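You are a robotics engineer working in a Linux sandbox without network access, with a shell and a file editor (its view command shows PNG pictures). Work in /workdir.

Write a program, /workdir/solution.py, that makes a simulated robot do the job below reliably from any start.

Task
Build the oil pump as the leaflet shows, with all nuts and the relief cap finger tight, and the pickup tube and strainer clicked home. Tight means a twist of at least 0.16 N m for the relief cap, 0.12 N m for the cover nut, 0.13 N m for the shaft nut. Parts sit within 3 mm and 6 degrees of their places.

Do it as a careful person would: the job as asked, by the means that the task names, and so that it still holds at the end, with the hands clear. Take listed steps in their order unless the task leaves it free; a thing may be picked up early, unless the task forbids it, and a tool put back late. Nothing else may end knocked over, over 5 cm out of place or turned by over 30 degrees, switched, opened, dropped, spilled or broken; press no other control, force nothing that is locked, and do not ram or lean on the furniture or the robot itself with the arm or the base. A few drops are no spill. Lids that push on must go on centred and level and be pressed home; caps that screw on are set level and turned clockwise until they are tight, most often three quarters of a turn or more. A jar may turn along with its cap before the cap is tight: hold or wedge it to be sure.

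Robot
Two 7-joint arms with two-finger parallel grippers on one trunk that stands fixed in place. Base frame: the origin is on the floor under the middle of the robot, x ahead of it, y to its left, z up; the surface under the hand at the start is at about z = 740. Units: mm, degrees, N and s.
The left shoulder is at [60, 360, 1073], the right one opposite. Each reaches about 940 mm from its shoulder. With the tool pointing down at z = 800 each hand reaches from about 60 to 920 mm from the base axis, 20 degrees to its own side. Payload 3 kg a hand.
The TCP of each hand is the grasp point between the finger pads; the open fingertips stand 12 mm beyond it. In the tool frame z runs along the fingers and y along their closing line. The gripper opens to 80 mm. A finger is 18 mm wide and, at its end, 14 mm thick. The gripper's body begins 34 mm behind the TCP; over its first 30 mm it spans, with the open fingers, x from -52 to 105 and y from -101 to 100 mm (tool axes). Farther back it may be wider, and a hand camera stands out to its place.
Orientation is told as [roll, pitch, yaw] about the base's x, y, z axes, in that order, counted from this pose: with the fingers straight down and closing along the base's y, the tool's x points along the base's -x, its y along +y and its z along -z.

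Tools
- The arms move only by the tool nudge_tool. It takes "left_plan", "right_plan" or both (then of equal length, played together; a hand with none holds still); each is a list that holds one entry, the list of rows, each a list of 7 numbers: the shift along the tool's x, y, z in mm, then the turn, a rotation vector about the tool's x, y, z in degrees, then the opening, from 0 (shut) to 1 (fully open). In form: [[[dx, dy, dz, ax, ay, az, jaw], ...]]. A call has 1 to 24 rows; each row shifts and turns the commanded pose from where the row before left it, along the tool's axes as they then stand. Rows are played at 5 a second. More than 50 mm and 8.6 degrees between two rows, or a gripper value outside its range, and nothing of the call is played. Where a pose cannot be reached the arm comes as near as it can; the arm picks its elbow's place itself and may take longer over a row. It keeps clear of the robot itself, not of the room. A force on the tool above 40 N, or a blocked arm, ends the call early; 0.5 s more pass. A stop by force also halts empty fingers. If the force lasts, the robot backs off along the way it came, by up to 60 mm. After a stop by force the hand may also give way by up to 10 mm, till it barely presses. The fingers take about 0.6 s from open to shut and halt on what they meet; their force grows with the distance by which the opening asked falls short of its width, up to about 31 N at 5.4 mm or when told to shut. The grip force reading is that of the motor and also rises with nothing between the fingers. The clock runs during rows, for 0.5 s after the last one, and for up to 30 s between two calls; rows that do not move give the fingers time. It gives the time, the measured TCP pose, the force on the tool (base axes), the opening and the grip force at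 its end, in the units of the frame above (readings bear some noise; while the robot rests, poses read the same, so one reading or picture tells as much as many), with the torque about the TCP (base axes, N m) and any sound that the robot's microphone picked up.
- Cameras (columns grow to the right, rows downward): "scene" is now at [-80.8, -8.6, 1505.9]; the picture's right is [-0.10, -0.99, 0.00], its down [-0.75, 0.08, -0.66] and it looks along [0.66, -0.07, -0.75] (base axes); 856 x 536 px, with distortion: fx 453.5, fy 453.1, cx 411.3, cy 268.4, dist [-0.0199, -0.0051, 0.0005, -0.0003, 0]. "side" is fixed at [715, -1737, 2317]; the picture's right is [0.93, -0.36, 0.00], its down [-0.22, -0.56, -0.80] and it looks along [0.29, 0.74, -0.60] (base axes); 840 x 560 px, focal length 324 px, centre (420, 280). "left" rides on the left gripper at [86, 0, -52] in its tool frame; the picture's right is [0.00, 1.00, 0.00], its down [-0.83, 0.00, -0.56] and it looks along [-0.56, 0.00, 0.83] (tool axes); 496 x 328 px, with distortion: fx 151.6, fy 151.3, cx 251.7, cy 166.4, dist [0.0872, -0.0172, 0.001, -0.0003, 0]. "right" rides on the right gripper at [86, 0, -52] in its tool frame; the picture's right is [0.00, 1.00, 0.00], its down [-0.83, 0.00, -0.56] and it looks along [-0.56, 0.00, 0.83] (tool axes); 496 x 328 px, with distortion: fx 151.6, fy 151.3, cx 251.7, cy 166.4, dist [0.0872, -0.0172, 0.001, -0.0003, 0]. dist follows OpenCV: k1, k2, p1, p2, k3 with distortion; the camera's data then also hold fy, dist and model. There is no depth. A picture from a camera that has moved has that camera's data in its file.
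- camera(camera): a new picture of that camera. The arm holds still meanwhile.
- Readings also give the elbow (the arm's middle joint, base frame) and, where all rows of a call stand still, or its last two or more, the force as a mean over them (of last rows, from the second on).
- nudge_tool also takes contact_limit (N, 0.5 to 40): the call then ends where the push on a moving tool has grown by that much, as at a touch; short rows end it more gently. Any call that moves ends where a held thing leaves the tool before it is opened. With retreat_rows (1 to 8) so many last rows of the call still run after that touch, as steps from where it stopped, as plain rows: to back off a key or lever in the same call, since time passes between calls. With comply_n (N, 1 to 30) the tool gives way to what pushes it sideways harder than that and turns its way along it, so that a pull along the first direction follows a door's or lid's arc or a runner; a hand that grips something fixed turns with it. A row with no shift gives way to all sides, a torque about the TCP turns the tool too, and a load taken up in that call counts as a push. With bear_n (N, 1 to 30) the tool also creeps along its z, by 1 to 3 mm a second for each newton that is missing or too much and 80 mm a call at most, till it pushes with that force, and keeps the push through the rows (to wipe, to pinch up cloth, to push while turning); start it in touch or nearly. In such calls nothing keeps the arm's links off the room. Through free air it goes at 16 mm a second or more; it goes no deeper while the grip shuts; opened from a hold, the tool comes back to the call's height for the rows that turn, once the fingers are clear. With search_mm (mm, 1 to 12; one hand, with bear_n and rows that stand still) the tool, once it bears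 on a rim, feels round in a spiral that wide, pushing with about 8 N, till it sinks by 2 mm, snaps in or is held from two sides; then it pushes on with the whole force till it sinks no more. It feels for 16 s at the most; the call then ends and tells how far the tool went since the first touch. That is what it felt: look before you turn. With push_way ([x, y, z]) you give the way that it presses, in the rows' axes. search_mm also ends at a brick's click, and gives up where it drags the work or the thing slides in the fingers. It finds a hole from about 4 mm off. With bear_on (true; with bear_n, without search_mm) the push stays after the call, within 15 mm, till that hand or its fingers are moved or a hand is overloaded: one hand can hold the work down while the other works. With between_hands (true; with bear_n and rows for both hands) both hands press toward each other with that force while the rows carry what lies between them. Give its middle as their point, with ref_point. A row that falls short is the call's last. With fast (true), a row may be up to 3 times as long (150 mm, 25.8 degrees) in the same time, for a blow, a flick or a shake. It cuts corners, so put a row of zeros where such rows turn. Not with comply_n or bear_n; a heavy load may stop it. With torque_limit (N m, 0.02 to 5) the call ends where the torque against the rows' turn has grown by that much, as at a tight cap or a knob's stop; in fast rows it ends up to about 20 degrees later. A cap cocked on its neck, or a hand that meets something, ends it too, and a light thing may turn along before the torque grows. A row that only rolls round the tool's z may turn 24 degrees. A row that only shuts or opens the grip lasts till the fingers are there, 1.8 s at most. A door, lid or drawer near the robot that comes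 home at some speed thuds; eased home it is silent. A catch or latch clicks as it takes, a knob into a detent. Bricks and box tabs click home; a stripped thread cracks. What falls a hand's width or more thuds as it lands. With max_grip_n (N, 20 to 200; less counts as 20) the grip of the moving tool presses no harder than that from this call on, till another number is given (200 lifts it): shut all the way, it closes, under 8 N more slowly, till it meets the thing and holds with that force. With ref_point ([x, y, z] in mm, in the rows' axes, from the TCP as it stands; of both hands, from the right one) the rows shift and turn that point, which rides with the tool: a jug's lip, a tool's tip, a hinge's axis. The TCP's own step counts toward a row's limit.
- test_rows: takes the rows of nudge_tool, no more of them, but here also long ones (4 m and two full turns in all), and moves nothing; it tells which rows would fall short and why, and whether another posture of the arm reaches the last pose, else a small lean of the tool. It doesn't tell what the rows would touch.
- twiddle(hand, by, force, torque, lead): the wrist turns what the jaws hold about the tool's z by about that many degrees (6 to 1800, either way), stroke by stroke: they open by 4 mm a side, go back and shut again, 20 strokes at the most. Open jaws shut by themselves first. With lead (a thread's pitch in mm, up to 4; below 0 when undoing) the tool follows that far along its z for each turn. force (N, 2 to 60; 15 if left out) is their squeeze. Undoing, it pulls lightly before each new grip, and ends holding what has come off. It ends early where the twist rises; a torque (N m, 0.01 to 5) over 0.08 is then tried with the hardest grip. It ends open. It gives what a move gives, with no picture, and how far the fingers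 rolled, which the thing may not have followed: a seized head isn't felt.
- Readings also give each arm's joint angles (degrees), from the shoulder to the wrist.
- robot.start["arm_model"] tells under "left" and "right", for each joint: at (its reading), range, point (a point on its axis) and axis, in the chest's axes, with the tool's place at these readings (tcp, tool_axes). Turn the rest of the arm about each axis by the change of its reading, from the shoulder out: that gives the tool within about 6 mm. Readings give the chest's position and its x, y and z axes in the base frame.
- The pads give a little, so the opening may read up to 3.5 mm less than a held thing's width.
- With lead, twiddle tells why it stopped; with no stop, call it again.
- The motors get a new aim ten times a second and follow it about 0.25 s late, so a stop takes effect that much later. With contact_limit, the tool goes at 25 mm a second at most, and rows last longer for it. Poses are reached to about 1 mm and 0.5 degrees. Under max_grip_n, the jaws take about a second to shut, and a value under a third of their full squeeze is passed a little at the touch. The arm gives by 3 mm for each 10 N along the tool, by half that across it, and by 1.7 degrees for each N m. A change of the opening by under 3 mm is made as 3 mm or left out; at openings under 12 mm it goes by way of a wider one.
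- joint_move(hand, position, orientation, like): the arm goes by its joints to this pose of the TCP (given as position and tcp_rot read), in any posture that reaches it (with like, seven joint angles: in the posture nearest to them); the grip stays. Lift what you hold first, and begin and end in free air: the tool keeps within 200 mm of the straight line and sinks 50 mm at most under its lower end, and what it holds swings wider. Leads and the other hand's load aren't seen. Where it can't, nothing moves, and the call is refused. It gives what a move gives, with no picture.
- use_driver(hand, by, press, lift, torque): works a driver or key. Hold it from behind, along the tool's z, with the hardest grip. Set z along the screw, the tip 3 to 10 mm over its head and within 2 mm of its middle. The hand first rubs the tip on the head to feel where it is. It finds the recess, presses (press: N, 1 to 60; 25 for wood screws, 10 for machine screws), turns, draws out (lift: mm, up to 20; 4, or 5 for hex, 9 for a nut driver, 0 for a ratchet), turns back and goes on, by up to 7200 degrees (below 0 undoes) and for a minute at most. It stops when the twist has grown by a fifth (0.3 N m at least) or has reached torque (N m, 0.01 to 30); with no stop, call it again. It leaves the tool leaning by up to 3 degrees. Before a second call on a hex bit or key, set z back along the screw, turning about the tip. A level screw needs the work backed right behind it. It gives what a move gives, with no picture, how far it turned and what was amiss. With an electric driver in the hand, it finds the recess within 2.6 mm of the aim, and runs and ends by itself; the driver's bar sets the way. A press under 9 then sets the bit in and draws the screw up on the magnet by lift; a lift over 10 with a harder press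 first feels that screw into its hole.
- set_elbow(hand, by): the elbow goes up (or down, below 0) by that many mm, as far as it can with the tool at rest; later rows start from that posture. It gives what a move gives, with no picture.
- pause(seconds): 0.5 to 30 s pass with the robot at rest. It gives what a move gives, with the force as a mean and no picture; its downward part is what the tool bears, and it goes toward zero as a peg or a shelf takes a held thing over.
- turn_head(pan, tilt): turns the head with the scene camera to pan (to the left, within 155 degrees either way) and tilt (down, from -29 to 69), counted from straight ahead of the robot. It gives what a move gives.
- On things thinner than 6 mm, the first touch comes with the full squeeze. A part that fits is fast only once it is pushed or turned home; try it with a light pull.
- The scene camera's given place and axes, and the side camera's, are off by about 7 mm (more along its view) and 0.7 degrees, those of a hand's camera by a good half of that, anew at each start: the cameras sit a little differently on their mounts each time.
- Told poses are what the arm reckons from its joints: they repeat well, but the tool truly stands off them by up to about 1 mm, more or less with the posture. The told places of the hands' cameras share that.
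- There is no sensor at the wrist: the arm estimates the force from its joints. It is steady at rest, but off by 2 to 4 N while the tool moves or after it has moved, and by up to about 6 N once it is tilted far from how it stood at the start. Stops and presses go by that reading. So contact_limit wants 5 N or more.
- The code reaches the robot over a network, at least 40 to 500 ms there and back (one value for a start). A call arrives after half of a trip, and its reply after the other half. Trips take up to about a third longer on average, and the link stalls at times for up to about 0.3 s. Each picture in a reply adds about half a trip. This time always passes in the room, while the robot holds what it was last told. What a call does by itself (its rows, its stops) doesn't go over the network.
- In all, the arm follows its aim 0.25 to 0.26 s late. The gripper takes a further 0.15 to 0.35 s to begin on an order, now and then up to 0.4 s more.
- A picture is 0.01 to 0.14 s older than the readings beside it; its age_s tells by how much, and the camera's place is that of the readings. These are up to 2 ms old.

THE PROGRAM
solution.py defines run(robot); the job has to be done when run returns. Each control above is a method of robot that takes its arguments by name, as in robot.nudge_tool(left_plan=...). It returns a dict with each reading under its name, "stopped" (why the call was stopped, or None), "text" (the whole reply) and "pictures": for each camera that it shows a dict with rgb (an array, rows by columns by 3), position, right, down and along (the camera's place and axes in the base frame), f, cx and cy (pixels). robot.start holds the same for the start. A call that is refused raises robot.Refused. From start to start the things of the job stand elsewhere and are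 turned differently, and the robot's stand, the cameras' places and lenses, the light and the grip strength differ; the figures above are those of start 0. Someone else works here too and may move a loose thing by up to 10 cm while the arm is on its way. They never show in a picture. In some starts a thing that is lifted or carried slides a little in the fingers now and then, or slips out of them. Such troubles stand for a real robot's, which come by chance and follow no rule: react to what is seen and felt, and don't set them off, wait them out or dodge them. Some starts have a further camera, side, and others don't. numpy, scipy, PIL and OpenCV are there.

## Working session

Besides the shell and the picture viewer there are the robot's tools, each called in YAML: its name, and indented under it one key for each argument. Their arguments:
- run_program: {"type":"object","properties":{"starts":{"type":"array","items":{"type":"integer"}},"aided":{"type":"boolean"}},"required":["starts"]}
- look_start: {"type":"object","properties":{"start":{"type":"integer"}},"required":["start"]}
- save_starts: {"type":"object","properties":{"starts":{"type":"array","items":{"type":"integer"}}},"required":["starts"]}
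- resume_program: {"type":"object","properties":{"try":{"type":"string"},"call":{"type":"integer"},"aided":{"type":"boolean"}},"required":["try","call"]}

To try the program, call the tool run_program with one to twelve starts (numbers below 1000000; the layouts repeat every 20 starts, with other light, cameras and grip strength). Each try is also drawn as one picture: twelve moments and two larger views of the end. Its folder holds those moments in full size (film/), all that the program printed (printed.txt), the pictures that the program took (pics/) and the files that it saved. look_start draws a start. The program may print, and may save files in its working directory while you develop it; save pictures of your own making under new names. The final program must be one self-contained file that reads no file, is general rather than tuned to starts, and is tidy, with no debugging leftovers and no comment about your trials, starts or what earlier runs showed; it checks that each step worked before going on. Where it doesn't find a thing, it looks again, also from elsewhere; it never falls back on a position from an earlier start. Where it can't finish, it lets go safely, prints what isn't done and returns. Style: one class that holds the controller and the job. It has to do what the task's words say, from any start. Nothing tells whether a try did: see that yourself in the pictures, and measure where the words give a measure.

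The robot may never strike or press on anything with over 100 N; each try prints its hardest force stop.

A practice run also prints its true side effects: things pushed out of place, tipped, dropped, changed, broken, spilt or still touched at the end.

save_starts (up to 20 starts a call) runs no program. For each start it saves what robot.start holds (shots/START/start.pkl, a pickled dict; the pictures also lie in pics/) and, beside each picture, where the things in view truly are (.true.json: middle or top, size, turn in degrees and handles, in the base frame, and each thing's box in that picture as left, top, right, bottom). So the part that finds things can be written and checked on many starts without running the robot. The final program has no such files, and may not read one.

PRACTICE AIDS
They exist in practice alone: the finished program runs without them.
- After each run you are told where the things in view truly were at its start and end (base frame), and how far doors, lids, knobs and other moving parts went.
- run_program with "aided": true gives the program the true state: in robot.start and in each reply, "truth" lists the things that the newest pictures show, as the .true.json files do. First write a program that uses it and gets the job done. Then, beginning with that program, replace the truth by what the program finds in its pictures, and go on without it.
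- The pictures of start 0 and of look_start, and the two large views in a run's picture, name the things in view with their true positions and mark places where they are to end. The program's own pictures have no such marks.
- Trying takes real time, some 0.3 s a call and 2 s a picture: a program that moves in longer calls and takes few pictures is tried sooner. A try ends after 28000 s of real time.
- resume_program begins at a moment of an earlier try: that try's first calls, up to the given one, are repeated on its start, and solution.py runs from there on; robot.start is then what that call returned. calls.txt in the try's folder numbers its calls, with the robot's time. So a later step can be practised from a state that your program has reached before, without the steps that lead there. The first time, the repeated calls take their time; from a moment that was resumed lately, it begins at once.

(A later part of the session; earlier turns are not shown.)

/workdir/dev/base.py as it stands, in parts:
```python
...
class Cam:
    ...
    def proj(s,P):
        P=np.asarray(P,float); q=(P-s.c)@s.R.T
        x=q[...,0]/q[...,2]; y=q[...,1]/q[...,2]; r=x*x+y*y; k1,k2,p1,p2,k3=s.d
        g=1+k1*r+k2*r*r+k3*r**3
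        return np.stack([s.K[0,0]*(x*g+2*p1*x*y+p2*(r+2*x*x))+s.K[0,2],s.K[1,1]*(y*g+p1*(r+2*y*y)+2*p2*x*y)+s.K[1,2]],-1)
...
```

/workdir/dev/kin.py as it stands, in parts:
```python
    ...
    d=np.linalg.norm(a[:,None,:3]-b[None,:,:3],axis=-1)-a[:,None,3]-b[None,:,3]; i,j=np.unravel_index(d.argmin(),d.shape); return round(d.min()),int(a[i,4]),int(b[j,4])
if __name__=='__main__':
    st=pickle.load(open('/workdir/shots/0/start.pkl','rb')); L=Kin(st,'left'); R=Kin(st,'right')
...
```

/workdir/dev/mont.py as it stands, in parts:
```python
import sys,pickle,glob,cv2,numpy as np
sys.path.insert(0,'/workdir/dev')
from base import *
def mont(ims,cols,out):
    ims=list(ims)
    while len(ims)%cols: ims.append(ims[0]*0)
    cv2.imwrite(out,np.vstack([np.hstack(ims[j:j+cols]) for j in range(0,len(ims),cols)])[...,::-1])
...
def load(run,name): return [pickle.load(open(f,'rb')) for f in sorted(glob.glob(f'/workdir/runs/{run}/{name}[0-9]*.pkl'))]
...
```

run_program:
  starts: [30,31,32,33,34,35,36,37,38,39]
  aided: true

```text
start 30: the program ran to its end; ended at 68 s after 52 calls; force stops 0; side effects: none; picture: runs/021_start30/film.png
truly, at the start (base frame, mm): oil pump body middle [707.0, -81.0, 772.0], turned -128.0 degrees; dowel middle [609.0, 240.0, 765.0], turned -98.0 degrees; dowel middle [603.0, 190.0, 765.0], turned -98.0 degrees; long-shaft gear middle [468.0, 267.0, 790.0], turned -98.0 degrees; short-shaft gear middle [551.0, -53.0, 773.0], turned -85.0 degrees; relief plunger middle [777.0, 224.0, 753.0], turned -3.0 degrees; relief spring middle [461.0, -1.0, 758.0], turned 0.0 degrees; pump cover middle [634.0, -494.0, 752.0], turned 5.0 degrees; flanged bush middle [496.0, -46.0, 752.0], turned -82.0 degrees; flanged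 bush middle [455.0, 209.0, 752.0], turned -53.0 degrees; drive gear middle [649.0, -361.0, 750.0], turned 160.0 degrees; relief cap middle [477.0, -116.0, 755.0], turned 53.0 degrees; cover nut middle [562.0, -401.0, 745.0], turned 179.0 degrees; cover nut middle [451.0, -256.0, 745.0], turned 99.0 degrees; cover nut middle [520.0, -176.0, 745.0], turned -141.0 degrees; cover nut middle [683.0, -257.0, 745.0], turned 26.0 degrees
truly, at the end (base frame, mm): oil pump body middle [707.0, -81.0, 772.0], turned -128.0 degrees; dowel middle [609.0, 240.0, 765.0], turned -98.0 degrees; dowel middle [603.0, 190.0, 765.0], turned -98.0 degrees; long-shaft gear middle [468.0, 267.0, 790.0], turned -98.0 degrees; short-shaft gear middle [551.0, -53.0, 773.0], turned -85.0 degrees; relief plunger middle [777.0, 224.0, 753.0], turned -3.0 degrees; relief spring middle [461.0, -1.0, 758.0], turned 0.0 degrees; pump cover middle [634.0, -494.0, 752.0], turned 5.0 degrees; flanged bush middle [496.0, -46.0, 752.0], turned -82.0 degrees; flanged bush middle [455.0, 209.0, 752.0], turned -53.0 degrees; drive gear middle [649.0, -361.0, 750.0], turned 160.0 degrees; relief cap middle [477.0, -116.0, 755.0], turned 53.0 degrees; cover nut middle [562.0, -401.0, 745.0], turned 179.0 degrees; cover nut middle [451.0, -256.0, 745.0], turned 99.0 degrees; cover nut middle [520.0, -176.0, 745.0], turned -141.0 degrees; cover nut middle [683.0, -257.0, 745.0], turned 26.0 degrees
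real 29.511739015579224 clock 68.2 1798120291.2033453

start 31: the program ran to its end; ended at 85 s after 52 calls; force stops 0; side effects: none; picture: runs/021_start31/film.png
truly, at the start (base frame, mm): oil pump body middle [685.0, -114.0, 772.0], turned -78.0 degrees; dowel middle [581.0, 221.0, 765.0], turned -95.0 degrees; dowel middle [576.0, 171.0, 765.0], turned -95.0 degrees; long-shaft gear middle [437.0, 215.0, 790.0], turned -98.0 degrees; short-shaft gear middle [567.0, -114.0, 773.0], turned 112.0 degrees; relief plunger middle [505.0, 228.0, 753.0], turned 97.0 degrees; relief spring middle [768.0, 150.0, 758.0], turned 97.0 degrees; pump cover middle [704.0, -494.0, 752.0], turned 42.0 degrees; flanged bush middle [459.0, -41.0, 752.0], turned 21.0 degrees; flanged bush middle [409.0, -89.0, 752.0], turned 7.0 degrees; drive gear middle [567.0, -309.0, 750.0], turned -160.0 degrees; relief cap middle [438.0, 95.0, 755.0], turned 0.0 degrees; cover nut middle [478.0, -127.0, 745.0], turned 153.0 degrees; cover nut middle [742.0, -286.0, 745.0], turned -120.0 degrees; cover nut middle [687.0, -258.0, 745.0], turned -88.0 degrees; cover nut middle [642.0, -245.0, 745.0], turned -84.0 degrees
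truly, at the end (base frame, mm): oil pump body middle [685.0, -114.0, 772.0], turned -78.0 degrees; dowel middle [581.0, 221.0, 765.0], turned -95.0 degrees; dowel middle [576.0, 171.0, 765.0], turned -95.0 degrees; long-shaft gear middle [437.0, 215.0, 790.0], turned -98.0 degrees; short-shaft gear middle [567.0, -114.0, 773.0], turned 112.0 degrees; relief plunger middle [505.0, 228.0, 753.0], turned 97.0 degrees; relief spring middle [768.0, 150.0, 758.0], turned 97.0 degrees; pump cover middle [704.0, -494.0, 752.0], turned 42.0 degrees; flanged bush middle [459.0, -41.0, 752.0], turned 21.0 degrees; flanged bush middle [409.0, -89.0, 752.0], turned 7.0 degrees; drive gear middle [567.0, -309.0, 750.0], turned -160.0 degrees; relief cap middle [438.0, 95.0, 755.0], turned 0.0 degrees; cover nut middle [478.0, -127.0, 745.0], turned 153.0 degrees; cover nut middle [742.0, -286.0, 745.0], turned -120.0 degrees; cover nut middle [687.0, -258.0, 745.0], turned -88.0 degrees; cover nut middle [642.0, -245.0, 745.0], turned -84.0 degrees
real 30.07164192199707 clock 85.4 1798120312.5756

start 32: the program ran to its end; ended at 96 s after 52 calls; force stops 0; side effects: none; picture: runs/021_start32/film.png
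truly, at the start (base frame, mm): oil pump body middle [510.0, -193.0, 772.0], turned -90.0 degrees; dowel middle [471.0, 114.0, 765.0], turned -99.0 degrees; dowel middle [464.0, 65.0, 765.0], turned -99.0 degrees; long-shaft gear middle [410.0, 208.0, 790.0], turned -101.0 degrees; short-shaft gear middle [613.0, -81.0, 773.0], turned -77.0 degrees; relief plunger middle [474.0, 180.0, 753.0], turned -45.0 degrees; relief spring middle [522.0, 210.0, 758.0], turned 150.0 degrees; pump cover middle [667.0, -257.0, 752.0], turned 91.0 degrees; flanged bush middle [378.0, 144.0, 752.0], turned -155.0 degrees; flanged bush middle [636.0, 118.0, 752.0], turned 172.0 degrees; drive gear middle [653.0, -459.0, 750.0], turned -24.0 degrees; relief cap middle [401.0, -280.0, 755.0], turned -11.0 degrees; cover nut middle [416.0, -339.0, 745.0], turned -128.0 degrees; cover nut middle [386.0, -213.0, 745.0], turned -125.0 degrees; cover nut middle [572.0, -419.0, 745.0], turned 133.0 degrees; cover nut middle [572.0, -533.0, 745.0], turned -64.0 degrees
truly, at the end (base frame, mm): oil pump body middle [510.0, -193.0, 772.0], turned -90.0 degrees; dowel middle [471.0, 114.0, 765.0], turned -99.0 degrees; dowel middle [464.0, 65.0, 765.0], turned -99.0 degrees; long-shaft gear middle [410.0, 208.0, 790.0], turned -101.0 degrees; short-shaft gear middle [613.0, -81.0, 773.0], turned -77.0 degrees; relief plunger middle [474.0, 180.0, 753.0], turned -45.0 degrees; relief spring middle [522.0, 210.0, 758.0], turned 150.0 degrees; pump cover middle [667.0, -257.0, 752.0], turned 91.0 degrees; flanged bush middle [378.0, 144.0, 752.0], turned -155.0 degrees; flanged bush middle [636.0, 118.0, 752.0], turned 172.0 degrees; drive gear middle [653.0, -459.0, 750.0], turned -24.0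 degrees; relief cap middle [401.0, -280.0, 755.0], turned -11.0 degrees; cover nut middle [416.0, -339.0, 745.0], turned -128.0 degrees; cover nut middle [386.0, -213.0, 745.0], turned -125.0 degrees; cover nut middle [572.0, -419.0, 745.0], turned 133.0 degrees; cover nut middle [572.0, -533.0, 745.0], turned -64.0 degrees
real 31.406232595443726 clock 95.5 1798120311.6544795

start 33: the program ran to its end; ended at 74 s after 52 calls; force stops 0; side effects: none; picture: runs/021_start33/film.png
truly, at the start (base frame, mm): oil pump body middle [610.0, 7.0, 772.0], turned -90.0 degrees; dowel middle [638.0, 355.0, 765.0], turned -90.0 degrees; dowel middle [638.0, 305.0, 765.0], turned -90.0 degrees; long-shaft gear middle [578.0, 134.0, 790.0], turned 86.0 degrees; short-shaft gear middle [777.0, 295.0, 773.0], turned -74.0 degrees; relief plunger middle [754.0, -23.0, 753.0], turned 47.0 degrees; relief spring middle [739.0, 140.0, 758.0], turned -75.0 degrees; pump cover middle [744.0, -195.0, 752.0], turned 57.0 degrees; flanged bush middle [497.0, 274.0, 752.0], turned -146.0 degrees; flanged bush middle [748.0, 435.0, 752.0], turned 102.0 degrees; drive gear middle [520.0, -178.0, 750.0], turned -94.0 degrees; relief cap middle [494.0, 95.0, 755.0], turned 16.0 degrees; cover nut middle [473.0, -391.0, 745.0], turned -111.0 degrees; cover nut middle [708.0, -38.0, 745.0], turned 109.0 degrees; cover nut middle [476.0, -12.0, 745.0], turned 51.0 degrees; cover nut middle [513.0, -82.0, 745.0], turned 40.0 degrees
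truly, at the end (base frame, mm): oil pump body middle [610.0, 7.0, 772.0], turned -90.0 degrees; dowel middle [638.0, 355.0, 765.0], turned -90.0 degrees; dowel middle [638.0, 305.0, 765.0], turned -90.0 degrees; long-shaft gear middle [578.0, 134.0, 790.0], turned 86.0 degrees; short-shaft gear middle [777.0, 295.0, 773.0], turned -74.0 degrees; relief plunger middle [754.0, -23.0, 753.0], turned 47.0 degrees; relief spring middle [739.0, 140.0, 758.0], turned -75.0 degrees; pump cover middle [744.0, -195.0, 752.0], turned 57.0 degrees; flanged bush middle [497.0, 274.0, 752.0], turned -146.0 degrees; flanged bush middle [748.0, 435.0, 752.0], turned 102.0 degrees; drive gear middle [520.0, -178.0, 750.0], turned -94.0 degrees; relief cap middle [494.0, 95.0, 755.0], turned 16.0 degrees; cover nut middle [473.0, -391.0, 745.0], turned -111.0 degrees; cover nut middle [708.0, -38.0, 745.0], turned 109.0 degrees; cover nut middle [476.0, -12.0, 745.0], turned 51.0 degrees; cover nut middle [513.0, -82.0, 745.0], turned 40.0 degrees
real 31.488858938217163 clock 73.7 1798120294.257608

start 34: the program ran to its end; ended at 85 s after 52 calls; force stops 0; side effects: none; picture: runs/021_start34/film.png
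truly, at the start (base frame, mm): oil pump body middle [521.0, -60.0, 772.0], turned -87.0 degrees; dowel middle [585.0, 280.0, 765.0], turned -95.0 degrees; dowel middle [581.0, 230.0, 765.0], turned -95.0 degrees; long-shaft gear middle [663.0, -33.0, 790.0], turned -74.0 degrees; short-shaft gear middle [732.0, -76.0, 773.0], turned -118.0 degrees; relief plunger middle [609.0, -250.0, 753.0], turned 174.0 degrees; relief spring middle [571.0, -192.0, 758.0], turned 177.0 degrees; pump cover middle [711.0, -440.0, 752.0], turned -175.0 degrees; flanged bush middle [469.0, 204.0, 752.0], turned -39.0 degrees; flanged bush middle [777.0, 164.0, 752.0], turned -170.0 degrees; drive gear middle [679.0, -284.0, 750.0], turned 119.0 degrees; relief cap middle [617.0, -171.0, 755.0], turned -99.0 degrees; cover nut middle [499.0, -367.0, 745.0], turned 82.0 degrees; cover nut middle [475.0, -251.0, 745.0], turned 150.0 degrees; cover nut middle [522.0, -412.0, 745.0], turned 65.0 degrees; cover nut middle [413.0, -207.0, 745.0], turned -141.0 degrees
truly, at the end (base frame, mm): oil pump body middle [521.0, -60.0, 772.0], turned -87.0 degrees; dowel middle [585.0, 280.0, 765.0], turned -95.0 degrees; dowel middle [581.0, 230.0, 765.0], turned -95.0 degrees; long-shaft gear middle [663.0, -33.0, 790.0], turned -74.0 degrees; short-shaft gear middle [732.0, -76.0, 773.0], turned -118.0 degrees; relief plunger middle [609.0, -250.0, 753.0], turned 174.0 degrees; relief spring middle [571.0, -192.0, 758.0], turned 177.0 degrees; pump cover middle [711.0, -440.0, 752.0], turned -175.0 degrees; flanged bush middle [469.0, 204.0, 752.0], turned -39.0 degrees; flanged bush middle [777.0, 164.0, 752.0], turned -170.0 degrees; drive gear middle [679.0, -284.0, 750.0], turned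 119.0 degrees; relief cap middle [617.0, -171.0, 755.0], turned -99.0 degrees; cover nut middle [499.0, -367.0, 745.0], turned 82.0 degrees; cover nut middle [475.0, -251.0, 745.0], turned 150.0 degrees; cover nut middle [522.0, -412.0, 745.0], turned 65.0 degrees; cover nut middle [413.0, -207.0, 745.0], turned -141.0 degrees
real 32.95750403404236 clock 84.5 1798120292.1609733

start 35: the program ran to its end; ended at 93 s after 52 calls; force stops 0; side effects: none; picture: runs/021_start35/film.png
truly, at the start (base frame, mm): oil pump body middle [537.0, 42.0, 772.0], turned -87.0 degrees; dowel middle [591.0, 371.0, 765.0], turned -89.0 degrees; dowel middle [592.0, 321.0, 765.0], turned -89.0 degrees; long-shaft gear middle [817.0, 348.0, 790.0], turned -75.0 degrees; short-shaft gear middle [719.0, 127.0, 773.0], turned 85.0 degrees; relief plunger middle [714.0, 12.0, 753.0], turned 33.0 degrees; relief spring middle [490.0, 169.0, 758.0], turned 115.0 degrees; pump cover middle [617.0, -192.0, 752.0], turned -43.0 degrees; flanged bush middle [434.0, 325.0, 752.0], turned 97.0 degrees; flanged bush middle [471.0, 256.0, 752.0], turned 101.0 degrees; drive gear middle [397.0, 55.0, 750.0], turned -146.0 degrees; relief cap middle [646.0, 11.0, 755.0], turned 64.0 degrees; cover nut middle [681.0, -41.0, 745.0], turned 180.0 degrees; cover nut middle [397.0, -166.0, 745.0], turned 115.0 degrees; cover nut middle [635.0, -318.0, 745.0], turned 176.0 degrees; cover nut middle [592.0, -340.0, 745.0], turned -133.0 degrees
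truly, at the end (base frame, mm): oil pump body middle [537.0, 42.0, 772.0], turned -87.0 degrees; dowel middle [591.0, 371.0, 765.0], turned -89.0 degrees; dowel middle [592.0, 321.0, 765.0], turned -89.0 degrees; long-shaft gear middle [817.0, 348.0, 790.0], turned -75.0 degrees; short-shaft gear middle [719.0, 127.0, 773.0], turned 85.0 degrees; relief plunger middle [714.0, 12.0, 753.0], turned 33.0 degrees; relief spring middle [490.0, 169.0, 758.0], turned 115.0 degrees; pump cover middle [617.0, -192.0, 752.0], turned -43.0 degrees; flanged bush middle [434.0, 325.0, 752.0], turned 97.0 degrees; flanged bush middle [471.0, 256.0, 752.0], turned 101.0 degrees; drive gear middle [397.0, 55.0, 750.0], turned -146.0 degrees; relief cap middle [646.0, 11.0, 755.0], turned 64.0 degrees; cover nut middle [681.0, -41.0, 745.0], turned 180.0 degrees; cover nut middle [397.0, -166.0, 745.0], turned 115.0 degrees; cover nut middle [635.0, -318.0, 745.0], turned 176.0 degrees; cover nut middle [592.0, -340.0, 745.0], turned -133.0 degrees
real 34.61352801322937 clock 92.6 1798120291.9841378

start 36: the program ran to its end; ended at 83 s after 52 calls; force stops 0; side effects: none; picture: runs/021_start36/film.png
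truly, at the start (base frame, mm): oil pump body middle [696.0, -112.0, 772.0], turned 92.0 degrees; dowel middle [643.0, 334.0, 765.0], turned -90.0 degrees; dowel middle [643.0, 284.0, 765.0], turned -90.0 degrees; long-shaft gear middle [711.0, 107.0, 790.0], turned 7.0 degrees; short-shaft gear middle [634.0, 99.0, 773.0], turned -165.0 degrees; relief plunger middle [551.0, 246.0, 753.0], turned -146.0 degrees; relief spring middle [757.0, 35.0, 758.0], turned 71.0 degrees; pump cover middle [697.0, -351.0, 752.0], turned -167.0 degrees; flanged bush middle [808.0, 237.0, 752.0], turned -74.0 degrees; flanged bush middle [484.0, 304.0, 752.0], turned 36.0 degrees; drive gear middle [582.0, -199.0, 750.0], turned -78.0 degrees; relief cap middle [502.0, -60.0, 755.0], turned -68.0 degrees; cover nut middle [461.0, -145.0, 745.0], turned -133.0 degrees; cover nut middle [469.0, 77.0, 745.0], turned -140.0 degrees; cover nut middle [590.0, -83.0, 745.0], turned -148.0 degrees; cover nut middle [487.0, -298.0, 745.0], turned 150.0 degrees
truly, at the end (base frame, mm): oil pump body middle [696.0, -112.0, 772.0], turned 92.0 degrees; dowel middle [643.0, 334.0, 765.0], turned -90.0 degrees; dowel middle [643.0, 284.0, 765.0], turned -90.0 degrees; long-shaft gear middle [711.0, 107.0, 790.0], turned 7.0 degrees; short-shaft gear middle [634.0, 99.0, 773.0], turned -165.0 degrees; relief plunger middle [551.0, 246.0, 753.0], turned -146.0 degrees; relief spring middle [757.0, 35.0, 758.0], turned 71.0 degrees; pump cover middle [697.0, -351.0, 752.0], turned -167.0 degrees; flanged bush middle [808.0, 237.0, 752.0], turned -74.0 degrees; flanged bush middle [484.0, 304.0, 752.0], turned 36.0 degrees; drive gear middle [582.0, -199.0, 750.0], turned -78.0 degrees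; relief cap middle [502.0, -60.0, 755.0], turned -68.0 degrees; cover nut middle [461.0, -145.0, 745.0], turned -133.0 degrees; cover nut middle [469.0, 77.0, 745.0], turned -140.0 degrees; cover nut middle [590.0, -83.0, 745.0], turned -148.0 degrees; cover nut middle [487.0, -298.0, 745.0], turned 150.0 degrees
real 34.063520669937134 clock 83.2 1798120270.9324605

start 37: the program ran to its end; ended at 86 s after 52 calls; force stops 0; side effects: none; picture: runs/021_start37/film.png
truly, at the start (base frame, mm): oil pump body middle [510.0, -22.0, 772.0], turned 71.0 degrees; dowel middle [688.0, 305.0, 765.0], turned -90.0 degrees; dowel middle [688.0, 255.0, 765.0], turned -90.0 degrees; long-shaft gear middle [672.0, 6.0, 790.0], turned 137.0 degrees; short-shaft gear middle [855.0, 188.0, 773.0], turned 107.0 degrees; relief plunger middle [484.0, 122.0, 753.0], turned 98.0 degrees; relief spring middle [803.0, -42.0, 758.0], turned -36.0 degrees; pump cover middle [763.0, -374.0, 752.0], turned -7.0 degrees; flanged bush middle [561.0, 168.0, 752.0], turned 46.0 degrees; flanged bush middle [812.0, 369.0, 752.0], turned -175.0 degrees; drive gear middle [678.0, -95.0, 750.0], turned 167.0 degrees; relief cap middle [561.0, 283.0, 755.0], turned -154.0 degrees; cover nut middle [580.0, -283.0, 745.0], turned -44.0 degrees; cover nut middle [598.0, -346.0, 745.0], turned 62.0 degrees; cover nut middle [710.0, -168.0, 745.0], turned 72.0 degrees; cover nut middle [507.0, -492.0, 745.0], turned -110.0 degrees
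truly, at the end (base frame, mm): oil pump body middle [510.0, -22.0, 772.0], turned 71.0 degrees; dowel middle [688.0, 305.0, 765.0], turned -90.0 degrees; dowel middle [688.0, 255.0, 765.0], turned -90.0 degrees; long-shaft gear middle [672.0, 6.0, 790.0], turned 137.0 degrees; short-shaft gear middle [855.0, 188.0, 773.0], turned 107.0 degrees; relief plunger middle [484.0, 122.0, 753.0], turned 98.0 degrees; relief spring middle [803.0, -42.0, 758.0], turned -36.0 degrees; pump cover middle [763.0, -374.0, 752.0], turned -7.0 degrees; flanged bush middle [561.0, 168.0, 752.0], turned 46.0 degrees; flanged bush middle [812.0, 369.0, 752.0], turned -175.0 degrees; drive gear middle [678.0, -95.0, 750.0], turned 167.0 degrees; relief cap middle [561.0, 283.0, 755.0], turned -154.0 degrees; cover nut middle [580.0, -283.0, 745.0], turned -44.0 degrees; cover nut middle [598.0, -346.0, 745.0], turned 62.0 degrees; cover nut middle [710.0, -168.0, 745.0], turned 72.0 degrees; cover nut middle [507.0, -492.0, 745.0], turned -110.0 degrees
real 34.988789081573486 clock 86.3 1798120273.228541

start 38: the program ran to its end; ended at 81 s after 52 calls; force stops 0; side effects: none; picture: runs/021_start38/film.png
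truly, at the start (base frame, mm): oil pump body middle [685.0, -206.0, 772.0], turned -19.0 degrees; dowel middle [634.0, 146.0, 765.0], turned -89.0 degrees; dowel middle [635.0, 96.0, 765.0], turned -89.0 degrees; long-shaft gear middle [784.0, 100.0, 790.0], turned -130.0 degrees; short-shaft gear middle [526.0, 195.0, 773.0], turned 27.0 degrees; relief plunger middle [485.0, -147.0, 753.0], turned 147.0 degrees; relief spring middle [498.0, -57.0, 758.0], turned -179.0 degrees; pump cover middle [725.0, -423.0, 752.0], turned 110.0 degrees; flanged bush middle [795.0, 26.0, 752.0], turned -4.0 degrees; flanged bush middle [849.0, 213.0, 752.0], turned 51.0 degrees; drive gear middle [548.0, -460.0, 750.0], turned 122.0 degrees; relief cap middle [490.0, -221.0, 755.0], turned -155.0 degrees; cover nut middle [627.0, -623.0, 745.0], turned -144.0 degrees; cover nut middle [523.0, -644.0, 745.0], turned -162.0 degrees; cover nut middle [455.0, -506.0, 745.0], turned -9.0 degrees; cover nut middle [571.0, -565.0, 745.0], turned -162.0 degrees
truly, at the end (base frame, mm): oil pump body middle [685.0, -206.0, 772.0], turned -19.0 degrees; dowel middle [634.0, 146.0, 765.0], turned -89.0 degrees; dowel middle [635.0, 96.0, 765.0], turned -89.0 degrees; long-shaft gear middle [784.0, 100.0, 790.0], turned -130.0 degrees; short-shaft gear middle [526.0, 195.0, 773.0], turned 27.0 degrees; relief plunger middle [485.0, -147.0, 753.0], turned 147.0 degrees; relief spring middle [498.0, -57.0, 758.0], turned -179.0 degrees; pump cover middle [725.0, -423.0, 752.0], turned 110.0 degrees; flanged bush middle [795.0, 26.0, 752.0], turned -4.0 degrees; flanged bush middle [849.0, 213.0, 752.0], turned 51.0 degrees; drive gear middle [548.0, -460.0, 750.0], turned 122.0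 degrees; relief cap middle [490.0, -221.0, 755.0], turned -155.0 degrees; cover nut middle [627.0, -623.0, 745.0], turned -144.0 degrees; cover nut middle [523.0, -644.0, 745.0], turned -162.0 degrees; cover nut middle [455.0, -506.0, 745.0], turned -9.0 degrees; cover nut middle [571.0, -565.0, 745.0], turned -162.0 degrees
real 33.5247220993042 clock 80.5 1798120271.6816978

start 39: the program ran to its end; ended at 94 s after 52 calls; force stops 0; side effects: none; picture: runs/021_start39/film.png
truly, at the start (base frame, mm): oil pump body middle [701.0, -82.0, 772.0], turned 98.0 degrees; dowel middle [681.0, 243.0, 765.0], turned -88.0 degrees; dowel middle [682.0, 193.0, 765.0], turned -88.0 degrees; long-shaft gear middle [553.0, 4.0, 790.0], turned 50.0 degrees; short-shaft gear middle [821.0, 88.0, 773.0], turned -104.0 degrees; relief plunger middle [618.0, 70.0, 753.0], turned -130.0 degrees; relief spring middle [604.0, -78.0, 758.0], turned 169.0 degrees; pump cover middle [800.0, -417.0, 752.0], turned -64.0 degrees; flanged bush middle [843.0, 336.0, 752.0], turned 17.0 degrees; flanged bush middle [597.0, 207.0, 752.0], turned 18.0 degrees; drive gear middle [562.0, -251.0, 750.0], turned 2.0 degrees; relief cap middle [831.0, 234.0, 755.0], turned 68.0 degrees; cover nut middle [560.0, -89.0, 745.0], turned 159.0 degrees; cover nut middle [821.0, -144.0, 745.0], turned 101.0 degrees; cover nut middle [547.0, -516.0, 745.0], turned -129.0 degrees; cover nut middle [665.0, -332.0, 745.0], turned -11.0 degrees
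truly, at the end (base frame, mm): oil pump body middle [701.0, -82.0, 772.0], turned 98.0 degrees; dowel middle [681.0, 243.0, 765.0], turned -88.0 degrees; dowel middle [682.0, 193.0, 765.0], turned -88.0 degrees; long-shaft gear middle [553.0, 4.0, 790.0], turned 50.0 degrees; short-shaft gear middle [821.0, 88.0, 773.0], turned -104.0 degrees; relief plunger middle [618.0, 70.0, 753.0], turned -130.0 degrees; relief spring middle [604.0, -78.0, 758.0], turned 169.0 degrees; pump cover middle [800.0, -417.0, 752.0], turned -64.0 degrees; flanged bush middle [843.0, 336.0, 752.0], turned 17.0 degrees; flanged bush middle [597.0, 207.0, 752.0], turned 18.0 degrees; drive gear middle [562.0, -251.0, 750.0], turned 2.0 degrees; relief cap middle [831.0, 234.0, 755.0], turned 68.0 degrees; cover nut middle [560.0, -89.0, 745.0], turned 159.0 degrees; cover nut middle [821.0, -144.0, 745.0], turned 101.0 degrees; cover nut middle [547.0, -516.0, 745.0], turned -129.0 degrees; cover nut middle [665.0, -332.0, 745.0], turned -11.0 degrees
real 37.41911554336548 clock 94.2 1798120272.8648624
```

```bash
cd /workdir; python3 - <<'E'
import sys; sys.path.insert(0,'dev')
from mont import *
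ims=[]
for n in range(20,40):
    d=pickle.load(open(glob.glob(f'runs/02[01]_start{n}/sc0.pkl')[0],'rb'))
    c=Cam(d); u=c.proj([600,-80,740]); k=330/d['f']*1.0
    M=np.array([[k,0,250-k*u[0]],[0,k,190-k*u[1]]]); ims.append(cv2.warpAffine(d['rgb'],M,(500,300),flags=cv2.INTER_AREA))
mont(ims,4,'v/a.png')
E
```

```text
(no output)
```

View /workdir/v/a.png

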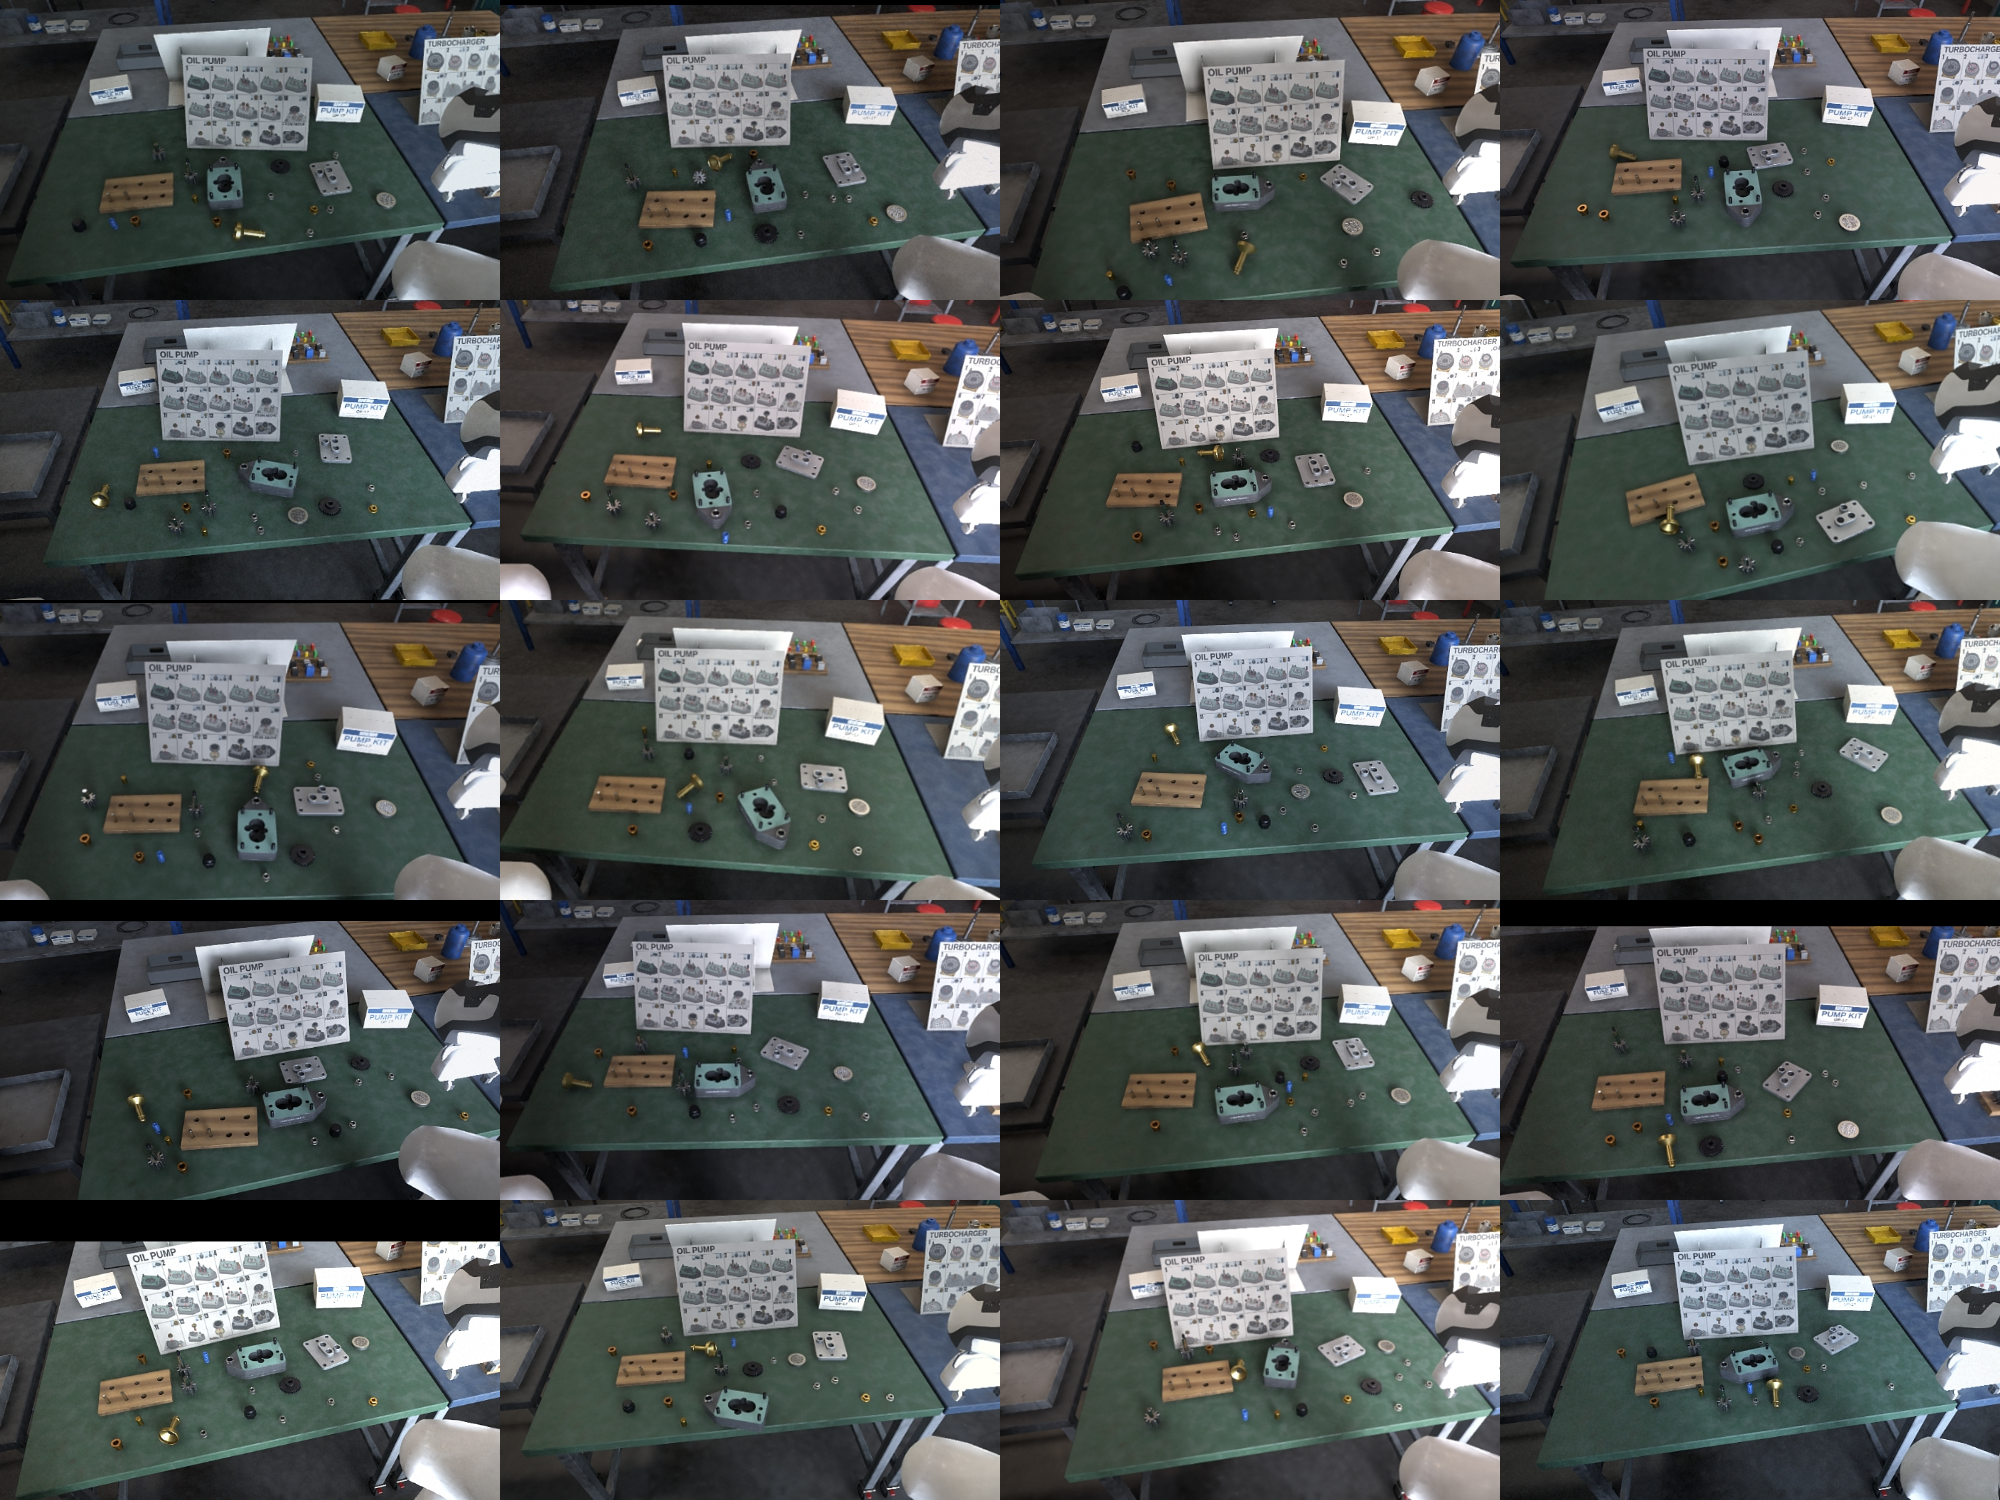

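```bash
cd /workdir; cat > dev/p1.py <<'E'
import sys; sys.path.insert(0,'/workdir/dev')
from mont import *
def ld(n,name): return pickle.load(open(glob.glob(f'/workdir/runs/02[01]_start{n}/{name}.pkl')[0],'rb'))
def feat(rgb):
    a=cv2.GaussianBlur(rgb.astype(np.float32),(0,0),.7)+6
    l=np.log(a); return np.stack([l[...,1]-(l[...,0]+l[...,2])/2,l[...,0]-l[...,2],l.mean(-1)],-1)
if __name__=='__main__':
    ims=[]
    for n,nm in[(20,'sl4'),(27,'sr1'),(33,'sl4'),(36,'sr1')]:
        d=ld(n,nm); f=feat(d['rgb']); m=np.median(f[:200].reshape(-1,3),0); print(n,m,np.median(d['rgb'][:200].reshape(-1,3),0))
        g=(f-m)
        ims+=[d['rgb'],np.clip(128+g[...,0]*400,0,255).astype(np.uint8)[...,None].repeat(3,2),np.clip(128+g[...,1]*300,0,255).astype(np.uint8)[...,None].repeat(3,2),np.clip(128+g[...,2]*150,0,255).astype(np.uint8)[...,None].repeat(3,2)]
    mont(ims,4,'v/a.png')
E
python3 dev/p1.py
```

```text
20 [ 0.14709449 -0.12067246  4.11555   ] [49. 62. 55.]
27 [ 0.15266585 -0.1038723   4.2074337 ] [55. 68. 60.]
33 [ 0.13877511 -0.14379072  4.3499985 ] [63. 79. 73.]
36 [ 0.17054677 -0.15801632  4.132388  ] [48. 64. 57.]
```

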